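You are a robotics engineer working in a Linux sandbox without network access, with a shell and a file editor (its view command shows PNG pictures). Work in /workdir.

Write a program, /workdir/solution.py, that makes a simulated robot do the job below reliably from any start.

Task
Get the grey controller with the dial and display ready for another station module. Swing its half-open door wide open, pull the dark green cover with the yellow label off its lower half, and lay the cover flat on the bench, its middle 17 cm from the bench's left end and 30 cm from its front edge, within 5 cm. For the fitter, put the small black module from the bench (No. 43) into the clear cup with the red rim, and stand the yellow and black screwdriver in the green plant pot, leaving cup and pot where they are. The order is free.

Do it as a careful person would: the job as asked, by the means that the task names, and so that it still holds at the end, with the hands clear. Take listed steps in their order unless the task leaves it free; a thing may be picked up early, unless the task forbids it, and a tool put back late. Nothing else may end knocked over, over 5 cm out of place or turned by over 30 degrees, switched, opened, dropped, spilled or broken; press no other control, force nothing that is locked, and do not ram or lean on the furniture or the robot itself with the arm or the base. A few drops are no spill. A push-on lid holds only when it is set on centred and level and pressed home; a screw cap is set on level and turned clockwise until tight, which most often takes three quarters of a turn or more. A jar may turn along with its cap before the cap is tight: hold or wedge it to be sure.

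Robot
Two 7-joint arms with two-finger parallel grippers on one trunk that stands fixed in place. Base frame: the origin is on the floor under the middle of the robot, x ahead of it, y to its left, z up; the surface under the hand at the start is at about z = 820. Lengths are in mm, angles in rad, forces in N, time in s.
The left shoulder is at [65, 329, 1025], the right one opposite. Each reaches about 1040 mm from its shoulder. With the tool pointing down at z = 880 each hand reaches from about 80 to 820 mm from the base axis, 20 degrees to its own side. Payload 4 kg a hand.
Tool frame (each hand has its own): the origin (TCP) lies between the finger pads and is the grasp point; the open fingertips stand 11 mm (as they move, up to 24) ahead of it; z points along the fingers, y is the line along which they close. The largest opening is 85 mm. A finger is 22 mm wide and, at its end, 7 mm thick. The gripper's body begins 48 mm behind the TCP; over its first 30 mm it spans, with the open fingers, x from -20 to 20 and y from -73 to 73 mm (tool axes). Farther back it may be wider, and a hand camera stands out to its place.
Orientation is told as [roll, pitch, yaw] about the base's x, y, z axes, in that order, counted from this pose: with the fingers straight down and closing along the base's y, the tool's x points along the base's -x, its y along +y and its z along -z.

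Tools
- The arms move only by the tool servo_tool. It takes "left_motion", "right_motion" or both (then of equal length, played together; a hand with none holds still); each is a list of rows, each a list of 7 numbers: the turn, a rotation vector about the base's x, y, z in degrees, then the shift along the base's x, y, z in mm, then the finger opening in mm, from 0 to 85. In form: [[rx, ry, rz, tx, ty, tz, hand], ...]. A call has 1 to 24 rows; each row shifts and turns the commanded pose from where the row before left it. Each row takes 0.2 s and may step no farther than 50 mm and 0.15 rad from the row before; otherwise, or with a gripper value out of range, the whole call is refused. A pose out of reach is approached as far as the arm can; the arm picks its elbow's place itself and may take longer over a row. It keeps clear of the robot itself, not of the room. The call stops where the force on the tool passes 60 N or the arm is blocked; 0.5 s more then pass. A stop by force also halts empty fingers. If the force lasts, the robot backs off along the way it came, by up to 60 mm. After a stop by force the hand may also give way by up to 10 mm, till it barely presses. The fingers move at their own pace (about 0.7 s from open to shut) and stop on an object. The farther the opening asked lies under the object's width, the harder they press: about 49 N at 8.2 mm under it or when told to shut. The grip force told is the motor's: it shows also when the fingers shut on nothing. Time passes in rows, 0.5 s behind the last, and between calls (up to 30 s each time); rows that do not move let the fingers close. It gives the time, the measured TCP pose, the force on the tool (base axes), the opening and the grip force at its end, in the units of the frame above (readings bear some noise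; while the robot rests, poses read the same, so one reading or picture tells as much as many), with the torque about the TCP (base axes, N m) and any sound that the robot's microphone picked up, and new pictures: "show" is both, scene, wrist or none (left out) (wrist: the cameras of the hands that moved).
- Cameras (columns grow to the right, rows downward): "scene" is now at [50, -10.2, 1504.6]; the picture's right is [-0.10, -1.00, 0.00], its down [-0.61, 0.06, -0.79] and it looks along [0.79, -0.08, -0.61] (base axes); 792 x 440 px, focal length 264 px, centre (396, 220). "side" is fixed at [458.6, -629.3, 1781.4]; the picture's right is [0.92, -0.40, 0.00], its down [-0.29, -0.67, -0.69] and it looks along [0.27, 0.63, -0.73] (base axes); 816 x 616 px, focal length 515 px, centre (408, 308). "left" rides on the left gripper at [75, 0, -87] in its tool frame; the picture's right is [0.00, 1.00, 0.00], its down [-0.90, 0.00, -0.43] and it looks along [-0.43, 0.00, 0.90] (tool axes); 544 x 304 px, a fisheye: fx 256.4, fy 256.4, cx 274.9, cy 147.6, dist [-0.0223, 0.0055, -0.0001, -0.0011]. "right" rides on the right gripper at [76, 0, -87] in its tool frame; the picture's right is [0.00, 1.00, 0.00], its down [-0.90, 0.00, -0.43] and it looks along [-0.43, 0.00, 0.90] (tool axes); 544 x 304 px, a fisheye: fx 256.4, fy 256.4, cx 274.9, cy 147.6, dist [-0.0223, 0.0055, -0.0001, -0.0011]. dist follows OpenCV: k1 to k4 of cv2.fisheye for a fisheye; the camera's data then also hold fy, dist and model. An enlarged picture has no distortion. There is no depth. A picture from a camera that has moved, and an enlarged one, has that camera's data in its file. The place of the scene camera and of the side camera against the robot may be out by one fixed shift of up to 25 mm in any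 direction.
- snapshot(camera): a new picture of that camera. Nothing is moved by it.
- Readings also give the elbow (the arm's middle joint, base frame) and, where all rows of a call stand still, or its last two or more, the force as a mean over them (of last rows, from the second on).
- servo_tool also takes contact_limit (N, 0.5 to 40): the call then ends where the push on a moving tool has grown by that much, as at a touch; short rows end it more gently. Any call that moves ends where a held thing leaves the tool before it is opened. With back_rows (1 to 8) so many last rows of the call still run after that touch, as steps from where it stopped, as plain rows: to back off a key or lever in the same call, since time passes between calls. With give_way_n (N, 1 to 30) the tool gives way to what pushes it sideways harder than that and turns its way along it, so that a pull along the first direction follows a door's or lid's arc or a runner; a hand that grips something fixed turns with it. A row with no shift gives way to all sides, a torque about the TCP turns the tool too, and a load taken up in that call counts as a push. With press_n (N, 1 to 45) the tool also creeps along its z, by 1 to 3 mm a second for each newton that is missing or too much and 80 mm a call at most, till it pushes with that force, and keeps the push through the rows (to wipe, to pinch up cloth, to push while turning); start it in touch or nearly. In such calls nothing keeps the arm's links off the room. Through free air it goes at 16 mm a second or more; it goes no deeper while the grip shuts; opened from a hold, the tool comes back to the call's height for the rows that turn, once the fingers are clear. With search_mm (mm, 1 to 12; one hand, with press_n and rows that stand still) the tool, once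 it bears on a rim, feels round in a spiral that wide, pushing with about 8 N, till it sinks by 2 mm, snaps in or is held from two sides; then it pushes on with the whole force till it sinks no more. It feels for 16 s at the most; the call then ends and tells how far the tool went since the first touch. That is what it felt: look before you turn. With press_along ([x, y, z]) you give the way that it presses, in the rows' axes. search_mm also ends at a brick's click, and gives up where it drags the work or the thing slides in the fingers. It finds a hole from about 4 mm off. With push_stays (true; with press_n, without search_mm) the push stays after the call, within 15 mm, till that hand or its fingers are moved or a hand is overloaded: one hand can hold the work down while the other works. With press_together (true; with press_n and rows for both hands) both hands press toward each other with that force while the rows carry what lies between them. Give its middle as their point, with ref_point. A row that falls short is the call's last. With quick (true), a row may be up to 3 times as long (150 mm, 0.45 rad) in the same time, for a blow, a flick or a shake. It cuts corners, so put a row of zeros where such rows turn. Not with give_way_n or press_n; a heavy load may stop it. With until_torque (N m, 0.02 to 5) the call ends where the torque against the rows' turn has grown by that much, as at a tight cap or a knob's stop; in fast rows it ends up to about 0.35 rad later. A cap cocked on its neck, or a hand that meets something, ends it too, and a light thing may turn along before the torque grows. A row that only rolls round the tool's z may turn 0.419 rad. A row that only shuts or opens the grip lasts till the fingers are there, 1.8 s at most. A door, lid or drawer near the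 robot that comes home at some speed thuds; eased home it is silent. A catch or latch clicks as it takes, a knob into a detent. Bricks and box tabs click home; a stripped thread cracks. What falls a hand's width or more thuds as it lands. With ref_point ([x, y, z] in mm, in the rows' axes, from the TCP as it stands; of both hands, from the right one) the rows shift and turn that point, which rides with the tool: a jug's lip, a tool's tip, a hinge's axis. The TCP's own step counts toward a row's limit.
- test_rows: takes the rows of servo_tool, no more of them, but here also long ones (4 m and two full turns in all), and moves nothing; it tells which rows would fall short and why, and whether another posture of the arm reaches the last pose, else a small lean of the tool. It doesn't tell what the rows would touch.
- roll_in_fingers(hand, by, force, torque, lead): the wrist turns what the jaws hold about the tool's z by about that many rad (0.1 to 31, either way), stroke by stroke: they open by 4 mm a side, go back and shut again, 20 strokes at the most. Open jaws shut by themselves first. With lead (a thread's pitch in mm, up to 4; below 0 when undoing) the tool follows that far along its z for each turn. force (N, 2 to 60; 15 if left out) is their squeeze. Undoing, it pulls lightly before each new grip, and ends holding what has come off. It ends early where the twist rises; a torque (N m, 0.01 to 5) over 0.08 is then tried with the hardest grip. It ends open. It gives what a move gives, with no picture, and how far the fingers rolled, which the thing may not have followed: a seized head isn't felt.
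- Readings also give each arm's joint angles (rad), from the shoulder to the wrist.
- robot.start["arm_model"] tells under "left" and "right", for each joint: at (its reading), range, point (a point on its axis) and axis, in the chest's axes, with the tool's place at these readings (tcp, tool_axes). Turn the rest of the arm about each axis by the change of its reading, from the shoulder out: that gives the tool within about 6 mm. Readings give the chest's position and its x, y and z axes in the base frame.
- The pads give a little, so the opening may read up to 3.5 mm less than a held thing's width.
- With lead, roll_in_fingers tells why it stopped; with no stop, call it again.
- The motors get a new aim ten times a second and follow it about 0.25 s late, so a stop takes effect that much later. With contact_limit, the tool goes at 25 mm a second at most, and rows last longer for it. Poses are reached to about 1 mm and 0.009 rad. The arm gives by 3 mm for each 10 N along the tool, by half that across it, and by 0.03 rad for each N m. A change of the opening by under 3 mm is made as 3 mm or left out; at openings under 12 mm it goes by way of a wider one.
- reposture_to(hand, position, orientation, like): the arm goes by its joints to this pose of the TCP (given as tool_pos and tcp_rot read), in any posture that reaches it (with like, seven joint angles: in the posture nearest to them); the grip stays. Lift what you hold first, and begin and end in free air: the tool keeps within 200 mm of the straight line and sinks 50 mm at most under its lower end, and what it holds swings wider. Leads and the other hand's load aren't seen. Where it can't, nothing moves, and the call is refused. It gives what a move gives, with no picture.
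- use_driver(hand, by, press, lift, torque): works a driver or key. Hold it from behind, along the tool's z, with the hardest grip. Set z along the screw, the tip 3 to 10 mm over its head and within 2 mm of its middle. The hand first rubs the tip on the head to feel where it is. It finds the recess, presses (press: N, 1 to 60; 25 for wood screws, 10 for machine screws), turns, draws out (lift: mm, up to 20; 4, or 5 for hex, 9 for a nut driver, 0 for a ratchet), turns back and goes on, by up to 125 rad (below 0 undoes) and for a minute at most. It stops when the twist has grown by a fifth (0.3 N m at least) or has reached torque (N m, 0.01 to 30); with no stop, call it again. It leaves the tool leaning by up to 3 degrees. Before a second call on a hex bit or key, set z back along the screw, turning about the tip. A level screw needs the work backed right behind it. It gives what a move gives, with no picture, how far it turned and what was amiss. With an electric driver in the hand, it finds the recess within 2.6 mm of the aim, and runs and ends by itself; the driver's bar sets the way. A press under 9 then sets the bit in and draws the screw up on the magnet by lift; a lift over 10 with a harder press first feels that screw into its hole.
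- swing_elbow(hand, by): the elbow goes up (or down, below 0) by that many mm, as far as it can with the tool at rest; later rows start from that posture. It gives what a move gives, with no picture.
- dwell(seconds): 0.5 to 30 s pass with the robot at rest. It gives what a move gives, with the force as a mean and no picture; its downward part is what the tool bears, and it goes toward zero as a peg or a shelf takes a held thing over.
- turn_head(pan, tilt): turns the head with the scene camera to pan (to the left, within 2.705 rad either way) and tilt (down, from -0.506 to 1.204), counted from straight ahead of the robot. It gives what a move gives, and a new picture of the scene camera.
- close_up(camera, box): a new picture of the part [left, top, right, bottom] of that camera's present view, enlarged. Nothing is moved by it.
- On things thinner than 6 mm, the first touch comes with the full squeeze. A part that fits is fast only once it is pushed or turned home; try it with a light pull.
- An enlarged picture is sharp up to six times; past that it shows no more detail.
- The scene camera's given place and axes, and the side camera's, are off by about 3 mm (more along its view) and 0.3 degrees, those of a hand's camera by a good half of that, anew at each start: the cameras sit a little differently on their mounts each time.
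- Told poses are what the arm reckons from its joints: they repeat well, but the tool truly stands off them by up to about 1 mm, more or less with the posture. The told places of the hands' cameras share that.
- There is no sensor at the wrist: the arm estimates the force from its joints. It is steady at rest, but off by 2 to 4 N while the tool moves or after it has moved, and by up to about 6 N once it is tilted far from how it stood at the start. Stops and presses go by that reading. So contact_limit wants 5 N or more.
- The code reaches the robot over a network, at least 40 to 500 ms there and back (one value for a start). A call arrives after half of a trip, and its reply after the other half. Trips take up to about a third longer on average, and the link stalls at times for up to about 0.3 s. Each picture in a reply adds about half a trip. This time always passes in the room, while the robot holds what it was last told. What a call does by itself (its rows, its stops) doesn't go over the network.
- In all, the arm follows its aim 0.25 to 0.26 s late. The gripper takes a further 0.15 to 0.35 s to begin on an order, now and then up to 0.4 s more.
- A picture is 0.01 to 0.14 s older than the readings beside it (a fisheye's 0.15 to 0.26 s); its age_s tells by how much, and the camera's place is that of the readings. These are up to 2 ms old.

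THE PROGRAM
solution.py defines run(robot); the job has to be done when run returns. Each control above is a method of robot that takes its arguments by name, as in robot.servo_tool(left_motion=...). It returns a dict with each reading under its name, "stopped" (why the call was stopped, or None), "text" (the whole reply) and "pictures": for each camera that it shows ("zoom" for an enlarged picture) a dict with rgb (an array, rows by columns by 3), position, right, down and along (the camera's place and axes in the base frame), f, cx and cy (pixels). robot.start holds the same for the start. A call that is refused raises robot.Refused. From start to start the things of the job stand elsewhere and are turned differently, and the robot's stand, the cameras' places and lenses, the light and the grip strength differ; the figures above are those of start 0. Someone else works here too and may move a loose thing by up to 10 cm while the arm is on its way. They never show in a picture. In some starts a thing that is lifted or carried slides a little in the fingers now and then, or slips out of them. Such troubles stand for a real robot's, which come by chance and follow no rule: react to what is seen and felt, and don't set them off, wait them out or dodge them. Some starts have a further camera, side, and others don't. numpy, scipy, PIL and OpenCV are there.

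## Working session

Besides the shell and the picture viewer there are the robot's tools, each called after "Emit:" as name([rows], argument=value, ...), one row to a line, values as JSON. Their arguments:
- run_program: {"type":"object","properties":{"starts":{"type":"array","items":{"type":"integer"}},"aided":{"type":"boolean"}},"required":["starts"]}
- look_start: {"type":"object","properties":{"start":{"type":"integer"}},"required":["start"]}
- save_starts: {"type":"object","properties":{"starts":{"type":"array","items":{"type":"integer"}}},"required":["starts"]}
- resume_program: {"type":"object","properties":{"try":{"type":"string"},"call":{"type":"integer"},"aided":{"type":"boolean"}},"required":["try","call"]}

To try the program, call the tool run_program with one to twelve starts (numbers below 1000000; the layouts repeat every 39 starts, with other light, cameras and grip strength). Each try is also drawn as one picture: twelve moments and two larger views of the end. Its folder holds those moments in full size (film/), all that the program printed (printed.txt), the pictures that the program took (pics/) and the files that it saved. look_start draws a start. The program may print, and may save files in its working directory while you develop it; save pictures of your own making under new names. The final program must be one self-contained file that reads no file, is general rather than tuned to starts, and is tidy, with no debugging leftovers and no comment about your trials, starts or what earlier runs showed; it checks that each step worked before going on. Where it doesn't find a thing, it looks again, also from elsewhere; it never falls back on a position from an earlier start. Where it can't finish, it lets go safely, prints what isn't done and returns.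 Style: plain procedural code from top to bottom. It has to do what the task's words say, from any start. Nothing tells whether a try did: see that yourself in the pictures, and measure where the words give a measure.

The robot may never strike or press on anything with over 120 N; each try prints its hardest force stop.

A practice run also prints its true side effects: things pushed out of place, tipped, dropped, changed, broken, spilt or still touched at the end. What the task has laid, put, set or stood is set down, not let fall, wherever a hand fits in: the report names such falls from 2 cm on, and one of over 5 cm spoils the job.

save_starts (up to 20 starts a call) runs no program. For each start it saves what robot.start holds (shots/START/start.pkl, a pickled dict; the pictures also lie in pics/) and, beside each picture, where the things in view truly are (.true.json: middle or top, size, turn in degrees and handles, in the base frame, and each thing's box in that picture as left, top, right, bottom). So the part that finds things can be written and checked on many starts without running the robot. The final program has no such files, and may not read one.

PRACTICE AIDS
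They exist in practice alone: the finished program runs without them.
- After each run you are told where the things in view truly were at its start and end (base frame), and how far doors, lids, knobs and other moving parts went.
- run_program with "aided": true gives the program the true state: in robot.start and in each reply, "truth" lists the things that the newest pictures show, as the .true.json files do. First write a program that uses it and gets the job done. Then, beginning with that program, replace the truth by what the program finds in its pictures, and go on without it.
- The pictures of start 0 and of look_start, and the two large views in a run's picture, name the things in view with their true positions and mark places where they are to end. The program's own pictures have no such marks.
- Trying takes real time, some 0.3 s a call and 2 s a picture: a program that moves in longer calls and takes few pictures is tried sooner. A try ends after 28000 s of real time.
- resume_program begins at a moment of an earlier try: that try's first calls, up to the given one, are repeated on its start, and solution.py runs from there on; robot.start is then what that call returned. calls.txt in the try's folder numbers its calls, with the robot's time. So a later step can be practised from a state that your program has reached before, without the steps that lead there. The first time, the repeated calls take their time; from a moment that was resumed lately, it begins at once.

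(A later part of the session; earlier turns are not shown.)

```bash
cd /workdir; cat src/f_jobs.py
```

```text
# ---------------------------------------------------------------- taking and carrying
# A hold is the tool's pose when it takes a thing; a grasp is that pose in the thing's own axes.

def holding(hand):
    return state[hand] == 0 and reading(hand, "width") > 2 and reading(hand, "finger_force") > 10


def ease_to(hand, pose, distance, limit=8):
    """Goes to a pose, the last stretch slowly and only until a touch. Gives how far short it ended."""
    way = tool_pose(hand)[0] - pose[0]
    if np.linalg.norm(way) < distance + 5 or move(hand, [(pose[0] + distance * unit(way), pose[1])], 25):
        move(hand, [pose], 4, contact_limit=limit)
    return np.linalg.norm(tool_pose(hand)[0] - pose[0])


def let_go(hand, opening, away):
    grip(hand, np.clip(reading(hand, "width") + 6, 12, opening))
    if opening > state[hand] + 3:
        grip(hand, opening)
    move(hand, away, 15)


def downward(pose):
    """The poses for putting a thing down from above: over its place, at it, and away."""
    return [raised(pose, 45), pose, backed(pose, 60), raised(backed(pose, 60), 110)]


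def neighbours(name, points):
    """For each other loose thing, its top's height and how far points are from it, seen from above."""
    return [(shape[0][2] + shape[1][2], distance_to(shape, points * [1, 1, 0] + shape[0] * UP))
            for other, shape in room.items() if other in SHAPES and other != name]


def finger_room(name, hold, opening):
    """How far the open fingers stay from the other loose things."""
    outline = [[x, side * (opening / 2 + y), z]
               for x in (-13, 0, 13) for side in (1, -1) for y, z in ((8, 20), (17, 0), (29, -20), (32, -40))]
    return min((distance_to(shape, placed(outline, hold)).min()
                for other, shape in room.items() if other in SHAPES and other != name), default=np.inf)


def carry_route(name, grasp, start, goal):
    """Poses that take a held thing over a goal: low as far as the way is clear, then above what stands there."""
    load = np.vstack([(SHAPES[name] - grasp[0]) @ grasp[1], block([-20, -50, -70], [20, 50, 0])])
    halfway = Rotation.from_matrix([start[1], goal[1]]).mean().as_matrix()
    outline = np.vstack([scale * load @ axes.T for axes in (start[1], halfway, goal[1]) for scale in (1, 0.6)])
    places = np.linspace(start[0], goal[0], 25) * [1, 1, 0]
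    clear, height = len(places) - 1, goal[0][2]
    for top, distances in neighbours(name, places[:, None] + outline):
        blocked = distances.min(1) < 35
        if blocked.any():
            clear = min(clear, max(blocked.argmax() - 1, 0))
            height = max(height, top + 20 - outline[:, 2].min())
    return [(places[clear] + min(start[0][2], height) * UP, start[1]), (places[clear] + height * UP, start[1]),
            (places[-1] + height * UP, goal[1])]


def deliver(name, hand, grasp, endings, touching=(), watched=None):
    """Carries a thing to the start of the best of some endings. Gives that ending, or None."""
    options = [(cost, carry_route(name, grasp, tool_pose(hand), ending[0]) + ending) for cost, ending in endings]
    choice = holding(hand) and choose(options, touching, hand, watched)
    if choice and move(hand, choice[0][1][:4], 30) and holding(hand):
        return choice[0][1][3:]
    return None


def deliver_to(vessel, finder, name, hand, grasp, endings, touching=()):
    """Carries a thing over the cup or pot and looks whether that is still there. Gives the ending, or None."""
    for _ in range(3):
        before = things[vessel][0]
        ending = deliver(name, hand, grasp, endings(grasp), touching, before + 60 * UP)
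        if ending is None:
            break
        window = around(before, 200)
        seen = vessel == "cup" and finder(look(hand), window) or finder(head_close_up(before + 60 * UP, 150), window)
        if seen is None:
            break
        remember(vessel, seen)
        if np.linalg.norm(seen[0] - before) < 18:
            return [(place + seen[0] - before, axes) for place, axes in ending]
    return None


def onto_free_spot(name, grasp):
    """Yields costs and endings that lay a thing down as it lay before, where both hands reach it."""
    place, axes = things[name]
    middle = (SHAPES[name].min(0) + SHAPES[name].max(0)) / 2
    for spot in sorted(state["free spots"], key=lambda spot: np.hypot(spot[0] - 430, spot[1]))[:12:2]:
        for yaw in range(-135, 181, 45):
            turned = turn(UP, yaw) @ axes
            laid = np.array([*(spot - turned @ middle)[:2], place[2]]), turned
            yield np.hypot(spot[0] - 430, spot[1]) / 30 + abs(yaw) / 45, downward(compose(laid, grasp))


def approach(name, holds, endings, refind, touching=(), watched=None):
    """Brings an open hand before a thing and looks again, such that it can go on to one of the endings
    or else to where the other hand can take over. Gives the hand, the grasp and the lift, or None."""
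    def options(endings):
        for cost, hold, opening, lift in holds(things[name]):
            gap, grasp = finger_room(name, hold, opening), relative(things[name], hold)
            cost += 3 * max(12 - gap, 0) + 15 * any(apart(hold, other) < 50 for other in doubtful)
            for more, ending in endings(grasp) if gap > 0 else ():
                way = carry_route(name, grasp, lift[-1], ending[0])
                yield cost + more, [backed(hold, 110), hold, *lift, *way, *ending], hold, opening, lift

    touching = [name, *touching]
    there = reach(options(endings), touching, watched)
    if there is None and things[name][0][2] < BENCH_Z + 40:
        there = reach(options(lambda grasp: onto_free_spot(name, grasp)), [name])
    if there is None:
        return None
    (_, _, hold, opening, lift), hand = there
    for tolerance in (11, 22, 44):
        grip(hand, opening)
        if not choose([(0, [backed(hold, 60), hold])], touching, hand) or not move(hand, [backed(hold, 60)], 20):
            break
        before, seen = hold, refind(hand, things[name])
        nearest = seen and min(holds(seen), key=lambda option: apart(option[1], before))
        if nearest and apart(nearest[1], before) < 60:
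            remember(name, seen)
            _, hold, opening, _ = nearest
        elif not any(np.linalg.norm(hold[0] - other[0]) < 25 for other in doubtful):
            doubtful.append(hold)  # the head is believed only if it sees the thing here once more
            break
        if apart(hold, before) < tolerance and opening == state[hand]:
            return hand, relative(things[name], hold), lift
    move(hand, [backed(tool_pose(hand), 70)], 20)
    return None


def from_under_rims(name):
    """The level shift that takes a lying thing out from under the rims of cup and pot."""
    shift = np.zeros(3)
    for middle, _, _, radius in (room[vessel] for vessel in ("cup", "pot") if vessel in room):
        nearest = min((placed(SHAPES[name], things[name]) - middle) * [1, 1, 0], key=np.linalg.norm)
        shift += max(radius + 10 - np.linalg.norm(nearest), 0) * unit(nearest)
    return shift


def pick_up(name, hand, grasp, widths):
    """Takes a thing just off the bench. Tells whether the hand has it."""
    opening, hold = state[hand], compose(things[name], grasp)
    if move(hand, [backed(hold, 35)], 15) and ease_to(hand, hold, 35) < 5 and widths[0] < grip(hand, 0) < widths[1]:
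        del room[name]
        if move(hand, [(hold[0] + 35 * UP + from_under_rims(name), hold[1])], 12) and holding(hand):
            return True
    let_go(hand, opening, [backed(hold, 130)])
    return False


def set_down(hand):
    """Lowers whatever a shut hand holds until it touches, and opens the hand."""
    place, axes = tool_pose(hand)
    if holding(hand):
        move(hand, [(np.array([*place[:2], BENCH_Z]), axes)], 4, contact_limit=8)
        let_go(hand, reading(hand, "width") + 20, downward(tool_pose(hand))[2:])
    elif state[hand] == 0:
        grip(hand, 30)


def put_aside(name, hand, grasp):
    """Sets a thing that is still in the hand on a free spot, or else back where it was."""
    back = downward(compose(things[name], grasp))
    if holding(hand) and not deliver(name, hand, grasp, [*onto_free_spot(name, grasp), (20, back)]) and holding(hand):
        move(hand, carry_route(name, grasp, tool_pose(hand), back[0]) + back[:1], 20)
    set_down(hand)


def is_in(name, vessel, radius):
    """Whether a thing and its vessel were found, the thing's middle near the vessel's axis."""
    return bool(things[name] and things[vessel]) and np.linalg.norm((room[name][0] - things[vessel][0])[:2]) < radius


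# ---------------------------------------------------------------- the door

def door_is_open():
    park()
    mount = things["mount"]
    state["door angle"] = angle = (
        state["door angle"] or find_door(head_close_up(placed(DOOR_HINGE + [-60, 50, 60], mount), 170), mount)
        or first_found(find_door(picture, mount) for _, picture in controller_views(mount)))
    note("door", angle)
    if angle is not None:
        remember_fixtures(angle)
    park()
    return angle is not None and angle > 150


def door_sweeps(first_angle):
    """Yields costs and routes on which shut fingertips push the door from inside, above its latch."""
    for roll, tilt, first, last in itertools.product((45, 90), (75, 90, 105), (10, 20, 30), (10, 30)):
        sweep = []
        for angle in np.linspace(first_angle, 161, 12):
            axes = leaning(bench_yaw() + np.interp(angle, [70, 160], [first, last]), tilt) @ turn(UP, roll)
            sweep.append(backed((placed([255, 12, -105], door_pose(things["mount"], angle)), axes), TIPS))
        cost = (abs(tilt - 90) + last - first + 30) / 10 + (90 - roll) / 15
        yield cost, [backed(sweep[0], 110), *sweep, backed(sweep[-1], 100)]


def open_door():
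    there = state["door angle"] and reach(door_sweeps(state["door angle"] - 17), ["door"])
    if there:
        (_, route), hand = there
        grip(hand, 0)
        state["door angle"] = None
        if move(hand, route[1:-1], 12):
            remember_fixtures(160)
        move(hand, [backed(tool_pose(hand), 100)], 20)


# ---------------------------------------------------------------- the module

def module_is_in_cup():
    survey("module")
    return is_in("module", "cup", 30)


def module_holds(pose):
    """Yields costs, holds, openings and lifts: best by the ridge if that is on top, else low on the body."""
    _, across, ridge = pose[1].T
    low = np.array([*pose[0][:2], BENCH_Z + 8])
    ways = [(cost, low, UP, edge, 64) for cost, edge in zip((100, 130, 110), pose[1].T) if abs(edge[2]) < 0.5]
    if ridge[2] > 0.9:
        ways.append((0, placed(MODULE_RIDGE.mean(0) - [0, 0, 2.75], pose), ridge, across, 22))
    for (cost, spot, top, edge, opening), side, tilt in itertools.product(ways, (1, -1), range(-30, 31, 10)):
        hold = backed((spot, axes_from(-top, side * edge) @ turn([0, 1, 0], tilt)), TIPS + 0.16 * abs(tilt))
        yield cost + tilt ** 2 / 15, hold, opening, [raised(hold, 35)]


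def into_cup(grasp):
    """Yields costs and endings that take shut fingers as deep into the cup as they fit."""
    by_ridge, lengthwise = grasp[0][2] > 25, abs(grasp[1][0, 1]) > 0.5
    if lengthwise and not by_ridge:
        return  # fingers that span the whole body have no room to open in the cup
    mouth = things["cup"][0] + CUP_HEIGHT * UP
    outward = heading(bearing(mouth))
    for yaw, tilt in itertools.product(range(-180, 180, 30), (0, 7, 14)):
        tilted = turn(np.cross(outward, UP), tilt)
        axes = tilted @ leaning(yaw, 0)
        inside = mouth + (18 - 0.2 * tilt) * axes[:, 2] - 0.4 * tilt * outward, axes
        yield tilt ** 2 / 15, [backed((mouth, tilted @ axes), 85), backed(inside, 80), inside]


def refind_module(hand, pose):
    seen, fit = find_module(enlarge(hand, look(hand), placed(2.5 * MODULE, pose)), pose[0])
    return seen if fit > 0.25 else None


def put_module_in_cup():
    start = approach("module", module_holds, into_cup, refind_module, ["cup"])
    if not start:
        return
    hand, grasp, _ = start
    if pick_up("module", hand, grasp, (2, 8) if state[hand] < 30 else (15, 50)):
        width = reading(hand, "width")
        ending = width < 38 and deliver_to("cup", find_cup, "module", hand, grasp, into_cup, ["cup"])
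        if ending and move(hand, ending[1:2], 15):
            if ease_to(hand, backed(ending[2], 0.65 * width), 80, limit=6) < 15:  # spread fingers wedge sooner
                grip(hand, max(12, width + 6))
                grip(hand, 0)  # open fingers could take the cup along
            move(hand, ending[1::-1], 12)
        put_aside("module", hand, grasp)


# ---------------------------------------------------------------- the screwdriver

def screwdriver_is_in_pot():
    survey("screwdriver")
    return is_in("screwdriver", "pot", 65) and things["screwdriver"][1][2, 2] < -0.7


def screwdriver_holds(pose):
    """Yields costs, holds, openings and lifts: by the handle or, to get it out of a tight place, by the shaft."""
    for along, side, tilt in itertools.product((0, 80, 115, 145), (1, -1), range(-30, 31, 15)):
        clear_of_bench = (14 - 11 * abs(np.sin(np.radians(tilt)))) / np.cos(np.radians(tilt))
        axes = leaning(bearing(pose[1][:, 2]), tilt, side)
        hold = backed((placed([0, 0, along], pose), axes), TIPS - clear_of_bench + (3 if along else 0))
        yield along / 5 + abs(tilt - 5) / 8, hold, 36 if along else 62, [raised(hold, 35)]


def by_handle(grasp):
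    return grasp[0][2] < 40


def into_pot(grasp):
    """Yields costs and endings that set the tip on the pot's floor, the handle leaning toward its rim."""
    for way, roll in itertools.product(range(0, 360, 30), (0, 90, 180, 270)):
        axes = leaning(way, 22) @ turn(UP, roll)
        tip = things["pot"][0] + 4 * heading(way) + 2 * UP
        inside = compose(backed((tip, axes), DRIVER_TIP), grasp)
        fingers = inside[1][:, 2]
        if by_handle(grasp) and fingers[0] > -0.6 and fingers[2] < 0.2:
            away = backed(inside, 75)
            yield 2 * (roll % 180 > 0) + 1 - fingers[0], [raised(inside, 145), inside, away, raised(away, 80)]


def refind_screwdriver(hand, pose):
    return find_screwdriver(look(hand), around(pose[0], 100))


def stand_screwdriver_in_pot():
    start = approach("screwdriver", screwdriver_holds, into_pot, refind_screwdriver, watched=things["pot"][0] + 60 * UP)
    if not start:
        return
    hand, grasp, _ = start
    if pick_up("screwdriver", hand, grasp, (25, 40) if by_handle(grasp) else (2, 9)):
        ending = deliver_to("pot", find_pot, "screwdriver", hand, grasp, into_pot)
        if ending:
            if ease_to(hand, raised(ending[1], -8), 55, limit=6) < 35:
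                let_go(hand, 70, ending[2:])
            else:
                move(hand, ending[:1], 15)
        put_aside("screwdriver", hand, grasp)


# ---------------------------------------------------------------- the cover

def cover_goal():
    return on_bench(300, 170, 3), turn(UP, bench_yaw() - 90)


def cover_is_laid():
    park()
    mount = things["mount"]
    if find_cover(head_close_up(mount[0], 100), mount) is not None:
        survey()
        remember("cover", mount)
        return False
    survey("cover")
    allowed = 40 if state.get("cover set down") else 20
    return bool(things["cover"]) and np.linalg.norm(things["cover"][0] - cover_goal()[0]) < allowed


def cover_holds(pose):
    """Yields costs, holds, openings and lifts for taking the cover by its fin and bringing it level."""
    fin, axes = placed(COVER_FIN, pose), axes_from(-pose[1][:, 2], pose[1][:, 1])
    if pose[1][2, 2] < 0.5:
        hold = backed((fin, axes), TIPS + 1.5)
        at_goal = compose(cover_goal(), relative(pose, hold))
        for height in (230, 200):
            yield (230 - height) / 5, hold, 30, [backed(hold, 50), raised(at_goal, height)]
    else:
        for roll, tilt in itertools.product((0, 180), (0, 20, -20, 35, -35)):
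            hold = backed((fin, axes @ turn(UP, roll) @ turn([0, 1, 0], tilt)), TIPS + 1.5 + 0.2 * abs(tilt))
            yield roll / 30 + abs(tilt) / 5, hold, 40, [raised(hold, 35)]


def onto_goal(grasp):
    """Yields costs and endings that lay the cover at its goal, a little aside if that is clearer of things."""
    place, axes = cover_goal()
    for shift, yaw in itertools.product([np.zeros(3), *rings((0, 14), (0, 28))[::5]], range(-180, 180, 15)):
        laid = place + shift, turn(UP, yaw) @ axes
        edge = placed(SHAPES["cover"], laid)
        gap = min((distances.min() for _, distances in neighbours("cover", edge)), default=np.inf)
        if gap > 0:
            askew = min(abs(yaw), 200 - abs(yaw))
            yield askew / 15 + np.linalg.norm(shift) / 2 + 2 * max(20 - gap, 0), downward(compose(laid, grasp))


def refind_cover(hand, pose):
    return find_cover(enlarge(hand, look(hand), placed(COVER * [0.8, 1.3, 1] + [30, 0, 0], pose)), pose)


def lay_cover():
    start = approach("cover", cover_holds, onto_goal, refind_cover, ["board"])
    if not start:
        return
    hand, grasp, lift = start
    hold, outward = compose(things["cover"], grasp), things["cover"][1][:, 2]
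    if move(hand, [backed(hold, 40)], 15):
        ease_to(hand, backed(hold, -8), 50, limit=6)
        move(hand, [backed(tool_pose(hand), 1.5)], 5)
        hold = tool_pose(hand)
        if 2 < grip(hand, 0) < 9 and move(hand, [(hold[0] + 25 * outward, hold[1])], 5) and holding(hand):
            del room["cover"]
            things["cover"] = cover_goal()
            ending = move(hand, lift, 45) and deliver("cover", hand, grasp, onto_goal(grasp))
            if ending:
                ease_to(hand, raised(ending[1], -2), 50, limit=20)
                state["cover set down"] = holding(hand)
                let_go(hand, 30, ending[2:])
            put_aside("cover", hand, grasp)
            return
    let_go(hand, 30, [backed(hold, 110)])


# ---------------------------------------------------------------- the job

STEPS = {
    "swing the door wide open": (door_is_open, open_door),
    "put the module into the cup": (module_is_in_cup, put_module_in_cup, "module", "cup"),
    "stand the screwdriver in the pot": (screwdriver_is_in_pot, stand_screwdriver_in_pot, "screwdriver", "pot"),
    "lay the cover on the bench": (cover_is_laid, lay_cover, "cover"),
}


def see_to(is_done, attempt, *needed):
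    """Attempts a step until it is seen to be done, while the things needed can be found. Tells whether it is."""
    for _ in range(4):
        if is_done():
            return True
        if not all(things[name] for name in needed):
            return False
        attempt()
    return is_done()


def run(robot):
    state.update({"robot": robot, "readings": dict(robot.start), "head shift": np.zeros(3)}, left=85.0, right=85.0)
    done = dict.fromkeys(STEPS, False)
    try:
        if get_bearings():
            survey()
            for step in 2 * list(STEPS):  # the second round checks that later steps undid nothing
                done[step] = see_to(*STEPS[step])
    except robot.Refused as refusal:
        print("The robot refused a call:", refusal)
        for hand in HANDS:
            set_down(hand)
    undone = [step for step in STEPS if not done[step]]
    print("Not done: " + "; ".join(undone) if undone else "All done.")
```

```bash
cd /workdir; ls runs/026_start223 runs/026_start223/film; cat runs/026_start223/printed.txt; cut -c1-170 runs/026_start223/calls.txt | head -130; cat dev/dat.py
```

```text
runs/026_start223:
calls.txt
film
film.png
pics
printed.txt
solution.py

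runs/026_start223/film:
00_0s.png
01_48s.png
02_76s.png
03_121s.png
04_158s.png
05_227s.png
06_301s.png
07_373s.png
08_411s.png
09_493s.png
10_569s.png
11_629s.png
Not done: put the module into the cup
1 4.6 s reposture_to
2 10.6 s reposture_to
3 16.8 s reposture_to
4 20.4 s reposture_to
5 21.8 s turn_head
6 23.6 s turn_head
7 23.9 s close_up
8 24.1 s close_up
9 29.1 s reposture_to
10 31.2 s reposture_to
11 33.0 s servo_tool
12 34.7 s reposture_to
13 36.4 s reposture_to
14 36.6 s snapshot
15 36.8 s close_up
16 40.7 s reposture_to
17 42.6 s servo_tool
18 44.2 s reposture_to
19 47.5 s reposture_to
20 49.1 s turn_head
21 50.6 s turn_head
22 50.9 s close_up
23 57.5 s reposture_to
24 58.9 s reposture_to
25 62.6 s reposture_to
26 64.6 s servo_tool
27 70.1 s servo_tool
28 75.5 s servo_tool
29 77.3 s servo_tool
30 79.3 s servo_tool
31 83.9 s reposture_to
32 89.8 s reposture_to
33 91.4 s turn_head
34 91.6 s close_up
35 93.4 s turn_head
36 93.6 s close_up
37 95.2 s close_up
38 102.5 s reposture_to
39 104.9 s reposture_to
40 107.0 s servo_tool
41 108.2 s servo_tool
42 108.3 s snapshot
43 108.5 s close_up
44 110.0 s servo_tool
45 112.5 s servo_tool
46 114.1 s servo_tool
47 115.4 s servo_tool
48 120.9 s servo_tool
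49 121.1 s snapshot
50 122.5 s turn_head
51 122.7 s close_up
52 123.9 s servo_tool
53 128.6 s servo_tool
54 130.0 s servo_tool
55 131.4 s servo_tool
56 133.9 s servo_tool
57 135.5 s servo_tool
58 142.1 s reposture_to
59 145.4 s reposture_to
60 146.7 s turn_head
61 146.9 s close_up
62 149.2 s turn_head
63 149.4 s close_up
64 157.7 s reposture_to
65 159.7 s reposture_to
66 163.1 s reposture_to
67 164.8 s servo_tool
68 166.1 s servo_tool
69 166.2 s snapshot
70 167.9 s servo_tool
71 170.3 s servo_tool
72 172.0 s servo_tool
73 173.2 s servo_tool
74 178.8 s servo_tool
75 184.4 s servo_tool
76 185.7 s servo_tool
77 187.2 s turn_head
78 187.4 s close_up
79 189.0 s servo_tool
80 192.4 s servo_tool
81 194.1 s servo_tool
82 195.8 s servo_tool
83 198.6 s servo_tool
84 204.0 s reposture_to
85 208.5 s reposture_to
86 210.1 s turn_head
87 210.3 s close_up
88 212.9 s turn_head
89 213.2 s close_up
90 214.8 s turn_head
91 215.1 s close_up
92 222.5 s reposture_to
93 224.2 s reposture_to
94 227.0 s reposture_to
95 229.1 s reposture_to
96 230.8 s servo_tool
97 232.0 s servo_tool
98 232.1 s snapshot
99 232.3 s close_up
100 233.6 s servo_tool
101 236.9 s servo_tool
102 237.8 s servo_tool
103 239.4 s servo_tool
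104 241.0 s servo_tool
105 242.6 s servo_tool
106 244.1 s servo_tool
107 245.9 s servo_tool
108 249.2 s reposture_to
109 251.6 s servo_tool
110 255.8 s reposture_to
111 257.2 s reposture_to
112 258.8 s turn_head
113 259.0 s close_up
114 260.7 s turn_head
115 260.9 s close_up
116 281.4 s reposture_to
117 283.5 s reposture_to
118 285.0 s servo_tool
119 286.3 s servo_tool
120 286.4 s snapshot
121 286.7 s close_up
122 287.8 s servo_tool
123 290.9 s servo_tool
124 291.7 s servo_tool
125 293.5 s servo_tool
126 295.2 s servo_tool
127 296.1 s servo_tool
128 301.1 s servo_tool
129 304.1 s servo_tool
130 306.1 s servo_tool
import pickle,sys,numpy as np
from PIL import Image
sys.path.insert(0,'/workdir')
import glob
for f in sorted(glob.glob('/workdir/src/*.py')): exec(compile(open(f).read(),f,'exec'))
np.set_printoptions(precision=1,suppress=True,linewidth=200)
D={s:pickle.load(open(f'/workdir/runs/008_start{s}/data.pkl','rb')) for s in (9,18,31)}
def onplane(p,uv,P,n):
    d=sight_line(p,uv); return p['position']+d*((P-p['position'])@n)/(d@n)
VERB=[1]
def note(*a):
    if VERB[0]: print('      .',*a)
def tview(p,h=400):
    t=tints(p); o=np.zeros(p['rgb'].shape,'f4')
    o+=t['warm'][...,None]*[90,70,50]; o+=t['dark'][...,None]*[0,0,255]; o+=t['green'][...,None]*[0,200,0]; o+=t['yellow'][...,None]*[200,200,0]; o+=t['red'][...,None]*[200,0,0]
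    im=np.hstack([p['rgb'],o.clip(0,255).astype('u1')]); return cv2.resize(im,(im.shape[1]*h//im.shape[0],h),interpolation=cv2.INTER_AREA)
def sheet(ims,name,W=1800):
    rows=[];row=[];w=0
    for im in ims:
        if row and w+im.shape[1]>W: rows.append(row);row=[];w=0
        row.append(im);w+=im.shape[1]
    rows.append(row); rows=[np.hstack(r) for r in rows]; W=max(r.shape[1] for r in rows)
    Image.fromarray(np.vstack([np.pad(r,((0,0),(0,W-r.shape[1]),(0,0))) for r in rows])).save(f'/workdir/pics/{name}.png')
def overlay(p,pose,parts,h=300,m=15):
    pts=[project(p,placed(x,pose)) for x in parts]; al=np.vstack(pts); lo=al.min(0)-m; hi=al.max(0)+m; k=h/(hi-lo)[1]
    if k*(hi-lo)[0]>700: k=700/(hi-lo)[0]
    im=cv2.warpAffine(p['rgb'],np.array([[k,0,-k*lo[0]],[0,k,-k*lo[1]]]),(int(k*(hi-lo)[0]),h),flags=cv2.INTER_CUBIC)
    for q in pts: cv2.polylines(im,[(cv2.convexHull(((q-lo)*k).astype('f4'))*16).astype('i4')],True,(255,0,0),1,cv2.LINE_AA,4)
    return im
import json,os
def pics(run):
    o={}
    for f in sorted(glob.glob(f'/workdir/runs/{run}/pics/*.png')):
        j=f[:-4]+'.json'; p=json.load(open(j)) if os.path.exists(j) else {}
        p={k:np.array(v) if isinstance(v,list) else v for k,v in p.items()}; p['rgb']=np.array(Image.open(f).convert('RGB')); o[os.path.basename(f)[:-4]]=p
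    return o
def thumbs(run,a=0,b=999,h=170,name='v1'):
    ims=[]
    for k,p in pics(run).items():
        if a<=int(k[:3])<=b:
            im=cv2.resize(p['rgb'],(p['rgb'].shape[1]*h//p['rgb'].shape[0],h),interpolation=cv2.INTER_AREA); cv2.putText(im,k,(3,14),0,.5,(255,0,0),1); ims.append(im)
    sheet(ims,name,1600)
def pk(run,pat): return [pickle.load(open(f,'rb')) for f in sorted(glob.glob(f'/workdir/runs/{run}/{pat}*.pkl'))]
DP=[DRIVER_GRIP,DRIVER_CAP,DRIVER_NECK,DRIVER_SHAFT]
def true_sd(t):
    d=heading(t['yaw'])*np.cos(np.radians(t['tilt']))-UP*np.sin(np.radians(t['tilt'])) if t.get('tilt') else heading(t['yaw'])
    return np.array(t['centre'])-59*d, axes_from(d,UP)
class _R: pass
def replay(run,G):
    """pictures of a final-build run, colour corrected; G=(x,y) cover goal"""
    P=pics(run); r=_R(); r.start={'pictures':{c:P['000_'+c] for c in ('scene','left','right')}}; state.update({'robot':r,'head shift':np.zeros(3)}); gains.clear()
    things['bench']=(np.array([G[0]-300,G[1]+170,820.]),np.eye(3)); learn_colour_casts(level_grid(work_area(), BENCH_Z)[20::5, :-30:5]); cam='scene'
    for k in P:
        if k[4:]!='zoom': cam=k[4:]
        P[k]=corrected(P[k],cam)
    return P
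def some(run,a,b,kinds=('left','right'),h=170,name='v1',W=1550):
    ims=[]
    for k,p in pics(run).items():
        if a<=int(k[:3])<=b and k[4:] in kinds:
            im=cv2.resize(p['rgb'],(p['rgb'].shape[1]*h//p['rgb'].shape[0],h),interpolation=cv2.INTER_AREA); cv2.putText(im,run[-3:]+' '+k,(3,14),0,.5,(255,0,0),1); ims.append(im)
    if name: sheet(ims,name,W)
    return ims
```

```bash
cd /workdir; cat src/a_head.py src/b_motion.py
```

```text
"""Opens the controller, lays its cover on the bench, and puts module and screwdriver away.

Lengths are in mm, in the robot's base frame. A pose is a pair (place, axes as columns).
"""
import itertools

import cv2
import numpy as np
from scipy import ndimage, optimize
from scipy.spatial.transform import Rotation

HANDS = ("left", "right")
UP = np.array([0.0, 0.0, 1.0])
BENCH_Z = 820.0
WOOD = np.array([205.0, 182.0, 147.0])  # the bench top's colour to a camera without a cast
TIPS = 24.0  # how far nearly shut fingertips stand ahead of the TCP
PARKED = np.array([-1.25, 0.3, 0.0, 1.2, 0.0, 1.5, 0.0])  # joints: aside, out of the head's view

state = {}  # the robot, its last readings and the openings asked of it
things = {}  # name -> pose in which a thing was last seen
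room = {}  # name -> solid that the arms keep clear of
gains = {}  # camera -> factors for red, green and blue
doubtful = []  # holds before which a hand didn't see what the head had seen
dice = np.random.default_rng(0)


# ---------------------------------------------------------------- geometry

def unit(vector):
    return vector / np.linalg.norm(vector, axis=-1, keepdims=True)


def heading(degrees):
    """The level unit vector that points so many degrees left of straight ahead."""
    return np.array([np.cos(np.radians(degrees)), np.sin(np.radians(degrees)), 0.0])


def bearing(vector):
    return np.degrees(np.arctan2(vector[1], vector[0]))


def turn(axis, degrees):
    return Rotation.from_rotvec(np.multiply.outer(degrees, axis), degrees=True).as_matrix()


def axes_from(z, x):
    """Right-handed axes with this z, and an x as near as can be to the one given."""
    y = unit(np.cross(z, x))
    return np.column_stack([np.cross(y, unit(z)), y, unit(z)])


def leaning(bearing_deg, tilt_deg, camera_side=1):
    """Tool axes: fingers tilted from straight down toward a bearing, camera ahead (1) or behind."""
    ahead = heading(bearing_deg)
    return turn(np.cross(ahead, UP), tilt_deg) @ axes_from(-UP, camera_side * ahead)


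def backed(pose, distance):
    return pose[0] - distance * pose[1][:, 2], pose[1]


def raised(pose, height):
    return pose[0] + height * UP, pose[1]


def placed(points, pose):
    """Points given in a thing's own axes, in the base frame."""
    return pose[0] + np.asarray(points) @ pose[1].T


def compose(pose, inner):
    """A pose given in another pose's axes, in the base frame."""
    return placed(inner[0], pose), pose[1] @ inner[1]


def relative(pose, other):
    """Another pose in this pose's axes."""
    return (other[0] - pose[0]) @ pose[1], pose[1].T @ other[1]


def apart(pose, other):
    """How far two poses differ in place or in turn, a degree counting as 2 mm."""
    angle = Rotation.from_matrix(pose[1].T @ other[1]).magnitude()
    return max(np.linalg.norm(pose[0] - other[0]), 2 * np.degrees(angle))


def block(low, high):
    return np.array(list(itertools.product(*zip(low, high))), float)


def level_grid(window, height):
    """Places 1 mm apart at one height; a window is a pair of their least and greatest x and y."""
    return np.dstack(np.meshgrid(*map(np.arange, *window), [height], indexing="ij"))


def rings(*sections):
    """Points of a thing that is round about its z, from pairs of height and radius."""
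    return np.array([radius * heading(angle) + z * UP for z, radius in sections for angle in range(0, 360, 12)])


def solid(middle, half_size, yaw=0.0, radius=0.0):
    """An upright box, widened all round by a radius; a cylinder is a widened upright line."""
    return np.array(middle, float), np.array(half_size, float), turn(UP, yaw), radius


def distance_to(shape, points):
    middle, half_size, axes, radius = shape
    beyond = np.abs((points - middle) @ axes) - half_size
    side = np.linalg.norm(np.maximum(beyond[..., :2], 0), axis=-1) - radius
    return np.hypot(np.maximum(side, 0), np.maximum(beyond[..., 2], 0))


# ---------------------------------------------------------------- the robot

def call(name, **arguments):
    reply = getattr(state["robot"], name)(**arguments)
    state["readings"].update(reply)
    return reply


def reading(hand, name):
    return np.array(state["readings"][f"{hand}_{name}"], float)


def tool_pose(hand):
    turned = Rotation.from_euler("xyz", reading(hand, "tcp_rot")).as_matrix()
    return reading(hand, "tool_pos"), turned * [-1, 1, -1]


def forward(hand, joints):
    """For rows of joint angles: the tool's places and axes, the joints' points and axes."""
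    arm = state["robot"].start["arm_model"][hand]
    axes = np.tile(np.transpose(state["readings"]["chest axes"]), (len(joints), 1, 1))
    origin = np.array(state["readings"]["chest position"])
    points, hinges = [], []
    for point, axis, change in zip(arm["point"], unit(np.array(arm["axis"])), (joints - arm["at"]).T):
        points.append(axes @ point + origin)
        hinges.append(axes @ axis)
        axes = axes @ turn(axis, np.degrees(change))
        origin = points[-1] - axes @ point
    return (axes @ arm["tcp"] + origin, axes @ np.transpose(arm["tool_axes"]),
            np.stack(points, 1), np.stack(hinges, 1))


def inverse(hand, joints, places, axes, rounds):
    """The least change of the joints that reaches the poses, and the miss that is left."""
    for _ in range(rounds):
        place, tool, points, hinges = forward(hand, joints)
        twist = Rotation.from_matrix(axes @ tool.swapaxes(1, 2)).as_rotvec()
        error = np.hstack([places - place, 300 * twist])
        miss = np.linalg.norm(error, axis=1)
        error *= np.minimum(1, 120 / (miss[:, None] + 1e-9))
        effect = np.concatenate([np.cross(hinges, place[:, None] - points), 300 * hinges], 2)
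        square = effect.swapaxes(1, 2) @ effect + 100 * np.eye(6)
        joints = joints + (effect @ np.linalg.solve(square, error[..., None]))[..., 0]
    return joints, miss


def settled(joints):
    """Whether shoulder and wrist are bent enough for the tool's pose to settle these postures."""
    return np.abs(joints[..., [1, 5]]).min(-1) > 0.2


def arm_balls(hand, joints):
    """Balls that cover the arm, the gripper's body and its cameras: middles and radii."""
    place, tool, points, _ = forward(hand, joints)
    share = np.linspace(0.2, 1, 5)[:, None]
    limbs = [points[:, None, a] * (1 - share) + points[:, None, b] * share for a, b in ((1, 3), (3, 5))]
    on_tool = np.array([[0, 0, -255, 45], [0, 0, -200, 45], [0, 0, -150, 45], [0, 0, -100, 40],
                        [55, 25, -160, 30], [55, -25, -160, 30], [82, 0, -100, 28],
                        [0, 45, -62, 24], [0, -45, -62, 24], [0, 28, -25, 18], [0, -28, -25, 18]])
    balls = place[:, None] + on_tool[:, :3] @ tool.swapaxes(1, 2)
    return np.concatenate(limbs + [balls], 1), np.r_[[55] * 5, [48] * 5, on_tool[:, 3]]


def leeway(hand, joints, touching=()):
    """How much room postures leave, in mm, to things, to the other arm and to the joints' ends."""
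    balls, radii = arm_balls(hand, joints)
    gaps = [(distance_to(shape, balls) - radii).min(1) for name, shape in room.items() if name not in touching]
    gaps.append((np.minimum(balls - [-400, -950, 0], [1300, 950, 1780] - balls).min(2) - radii).min(1))
    other = HANDS[hand == "left"]
    other_balls, other_radii = arm_balls(other, reading(other, "joint angles")[None])
    between = np.linalg.norm(balls[:, :, None] - other_balls[0, :14], axis=-1) - other_radii[:14]
    gaps.append((between.min(2) - radii).min(1) - 50)
    folded = np.linalg.norm(balls[:, 12:, None] - balls[:, None, :3], axis=-1).min(2)
    gaps.append((folded - radii[12:]).min(1) - 75)
    low, high = np.transpose(state["robot"].start["arm_model"][hand]["range"])
    low[3] = 0.3  # a straighter elbow steers badly
    gaps.append(150 * np.minimum(joints - low, high - joints).min(1))
    return np.min(gaps, 0)


def rehearse(hand, joints, routes, touching=()):
    """The least leeway on each route (a list of poses joined by straight moves) from its posture,
    and the postures at their ends."""
    least = np.full(len(routes), np.inf)
    joints = joints.copy()
    for stage in zip(*routes):
        alive = np.flatnonzero(least > 0)
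        if not len(alive):
            break
        now = joints[alive]
        place, tool = forward(hand, now)[:2]
        shift = np.array([stage[i][0] for i in alive]) - place
        twist = Rotation.from_matrix(np.array([stage[i][1] for i in alive]) @ tool.swapaxes(1, 2)).as_rotvec()
        steps = 1 + int(max(np.linalg.norm(shift, axis=1).max() / 50, np.linalg.norm(twist, axis=1).max() / 0.2))
        for share in np.arange(1, steps + 1) / steps:
            axes = Rotation.from_rotvec(share * twist).as_matrix() @ tool
            after, miss = inverse(hand, now, place + share * shift, axes, 3)
            smooth = (miss < 3) & (np.abs(after - now).max(1) < 0.6)
            least[alive] = np.minimum(least[alive], np.where(smooth, leeway(hand, after, touching), -1))
            now = after
        joints[alive] = now
    return least, joints


def postures_for(hand, poses):
    """Postures in which an arm reaches poses: for each, the pose's number and the joint angles."""
    seeds = [[swing, 0.6, -swing, 1.5, 0, bend, 0] for swing in (-0.9, 0, 0.6) for bend in (1, -1)]
    numbers = np.repeat(np.arange(len(poses)), len(seeds))
    places, axes = (np.array(part)[numbers] for part in zip(*poses))
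    joints, miss = inverse(hand, np.tile(seeds, (len(poses), 1)), places, axes, 25)
    joints = (joints + np.pi) % (2 * np.pi) - np.pi
    sound = (miss < 1) & settled(joints)
    return numbers[sound], joints[sound]


def hides(hand, joints, place):
    """Whether an arm in these postures keeps the head from seeing a place."""
    balls, radii = arm_balls(hand, joints)
    sight = unit(state["robot"].start["pictures"]["scene"]["position"] - place)
    return (np.linalg.norm(np.cross(balls - place, sight), axis=2) - radii).min(1) < 45


def effort(hand, postures):
    """The cost of getting into postures: more if far, round things, or with shoulder or wrist nearly straight."""
    now = reading(hand, "joint angles")
    bends = (postures * np.sign(now))[:, [1, 5]]
    blocked = np.any([leeway(hand, now + share * (postures - now)) < 0 for share in (0.4, 0.6, 0.8)], 0)
    return (np.linalg.norm(postures - now, axis=1) + 6 * blocked + 3 * (bends < 0).sum(1)
            + 20 * np.maximum(0.5 - np.abs(bends).min(1), 0))


def choose(options, touching=(), busy_hand=None, watched=None):
    """Picks, from tuples that begin with a cost and a route, the best that an arm can follow.

    Gives the tuple, the hand and its first posture, or None. A busy hand goes on from where it is.
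    """
    options = sorted(options, key=lambda option: option[0])
    best, least_cost = None, np.inf
    for first in range(0, len(options), 50):
        batch = options[first:first + 50]
        if batch[0][0] + 12 > least_cost:
            break
        for hand in [busy_hand] if busy_hand else HANDS:
            now = reading(hand, "joint angles")
            if busy_hand:
                numbers, postures = np.arange(len(batch)), np.tile(now, (len(batch), 1))
            else:
                numbers, postures = postures_for(hand, [option[1][0] for option in batch])
            if not len(numbers):
                continue
            gaps, last_postures = rehearse(hand, postures, [batch[number][1] for number in numbers], touching)
            costs = np.array([option[0] for option in batch])[numbers] + effort(hand, postures)
            costs += np.where(gaps > 0, 200 / gaps.clip(1, 40), np.inf)
            if watched is not None:
                costs += 15 * hides(hand, last_postures, watched)
            if costs.min() < least_cost:
                best, least_cost = (batch[numbers[costs.argmin()]], hand, postures[costs.argmin()]), costs.min()
    note("choose", len(options), best and (best[1], round(best[0][0], 1), round(least_cost, 1), best[2]))
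    return best


def way_between(hand, start, goal):
    """Postures that lead from one to another, well above the bench and round what is in the way, or None."""
    def ways_through(vias):
        return np.concatenate([np.linspace(start, vias, 16, axis=1), np.linspace(vias, goal, 16, axis=1)[:, 1:]], 1)

    via = (start + goal) / 2
    for count, spread in ((400, 0.8), (150, 0.3), (100, 0.15)):
        vias = via + np.linspace(0, spread, count)[:, None] * dice.normal(size=(count, 7))
        vias[:, 1] = np.maximum(vias[:, 1], 0.25)  # past an upright shoulder the arm picks its own way
        ways = ways_through(vias)
        places = forward(hand, ways.reshape(-1, 7))[0].reshape(count, -1, 3)
        by_fingers = np.min([distance_to(shape, places) for shape in room.values()], 0) - 50
        gaps = np.minimum(leeway(hand, ways.reshape(-1, 7)).reshape(count, -1), by_fingers)
        steps = np.linalg.norm(np.diff(places, axis=1), axis=2) + 150 * np.linalg.norm(np.diff(ways, axis=1), axis=2)
        too_near, too_low = np.maximum(60 - gaps, 0), np.maximum(1030 - places[..., 2], 0)
        trouble = (too_near / 12) ** 2 + (too_low / 40) ** 2 + 3 * ~settled(ways)
        lacking = np.maximum(min(20, *gaps[0, [0, -1]] - 3) - gaps.min(1), 0)
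        costs = (steps * (1 + trouble[:, 1:])).sum(1) + 2000 * ~settled(vias) + 1000 * lacking
        via = vias[costs.argmin()]
    note("way", round(costs.min()), round(gaps[costs.argmin()].min()), via)
    return ways[costs.argmin()] if lacking[costs.argmin()] < 10 else None


def one_swing(hand, way):
    """Whether a single call of reposture_to keeps to this stretch of a way."""
    places = forward(hand, way)[0]
    stray = np.linalg.norm(places - np.linspace(places[0], places[-1], len(way)), axis=1).max()
    sag = min(places[0, 2], places[-1, 2]) - places[:, 2].min()
    bent = np.abs(way - np.linspace(way[0], way[-1], len(way))).max()
    return stray < 150 and sag < 30 and bent < 0.05 and settled(way[-1]) and way[0, 5] * way[-1, 5] > 0


def swing_along(hand, way):
    """Moves an arm as far along a way as one call will take it. Gives the rest of the way, or None."""
    stops = [i for i in range(1, len(way)) if one_swing(hand, way[:i + 1])]
    if not stops:
        # Rows take a wrist through its straight position more surely than reposture_to does.
        stops = [next((i for i in range(1, len(way)) if settled(way[i]) and abs(way[i, 5]) > 0.4), len(way) - 1)]
        poses = list(zip(*forward(hand, way[1:stops[0] + 1])[:2]))
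        gaps, ends = rehearse(hand, reading(hand, "joint angles")[None], [poses])
        if gaps[0] > 0 and np.abs(ends[0] - way[stops[0]]).max() < 0.25:
            return way[stops[0]:] if move(hand, poses) else None
    while stops:
        rest = way[stops[-1]:]
        place, tool = forward(hand, rest[:1])[:2]
        angles = Rotation.from_matrix(tool[0] * [-1, 1, -1]).as_euler("xyz")
        try:
            reply = call("reposture_to", hand=hand, position=place[0].tolist(),
                         orientation=angles.tolist(), like=rest[0].tolist())
            return None if reply["stopped"] else rest
        except state["robot"].Refused:
            stops = stops[:len(stops) // 2]
    return None


def take_posture(hand, goal):
    """Moves an arm by its joints. Tells whether it got there."""
    for _ in range(3):
        way = way_between(hand, reading(hand, "joint angles"), goal)
        while way is not None and np.abs(way[0] - reading(hand, "joint angles")).max() < 0.3:
            if np.abs(way[0] - goal).max() < 0.01:
                return True
            way = swing_along(hand, way)
    return False


def move(hand, poses, pace=40.0, **options):
    """Moves the tool straight from pose to pose, by pace mm a row. Tells whether it went all the way."""
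    place, tool = tool_pose(hand)
    rows = []
    for next_place, next_tool in poses:
        twist = Rotation.from_matrix(next_tool @ tool.T).as_rotvec(degrees=True)
        shift = next_place - place
        count = 1 + int(max(np.linalg.norm(shift), 6 * np.linalg.norm(twist)) / pace)
        rows += [[*(twist / count).tolist(), *(shift / count).tolist(), state[hand]]] * count
        place, tool = next_place, next_tool
    for first in range(0, len(rows), 24):
        if call("servo_tool", **{hand + "_motion": rows[first:first + 24]}, **options)["stopped"]:
            return False
    return np.linalg.norm(tool_pose(hand)[0] - place) < 8


def grip(hand, opening):
    """Sets the fingers' opening and gives the one that they came to."""
    state[hand] = float(opening)
    call("servo_tool", **{hand + "_motion": [[0, 0, 0, 0, 0, 0, state[hand]]] * 2})
    return float(reading(hand, "width"))
```

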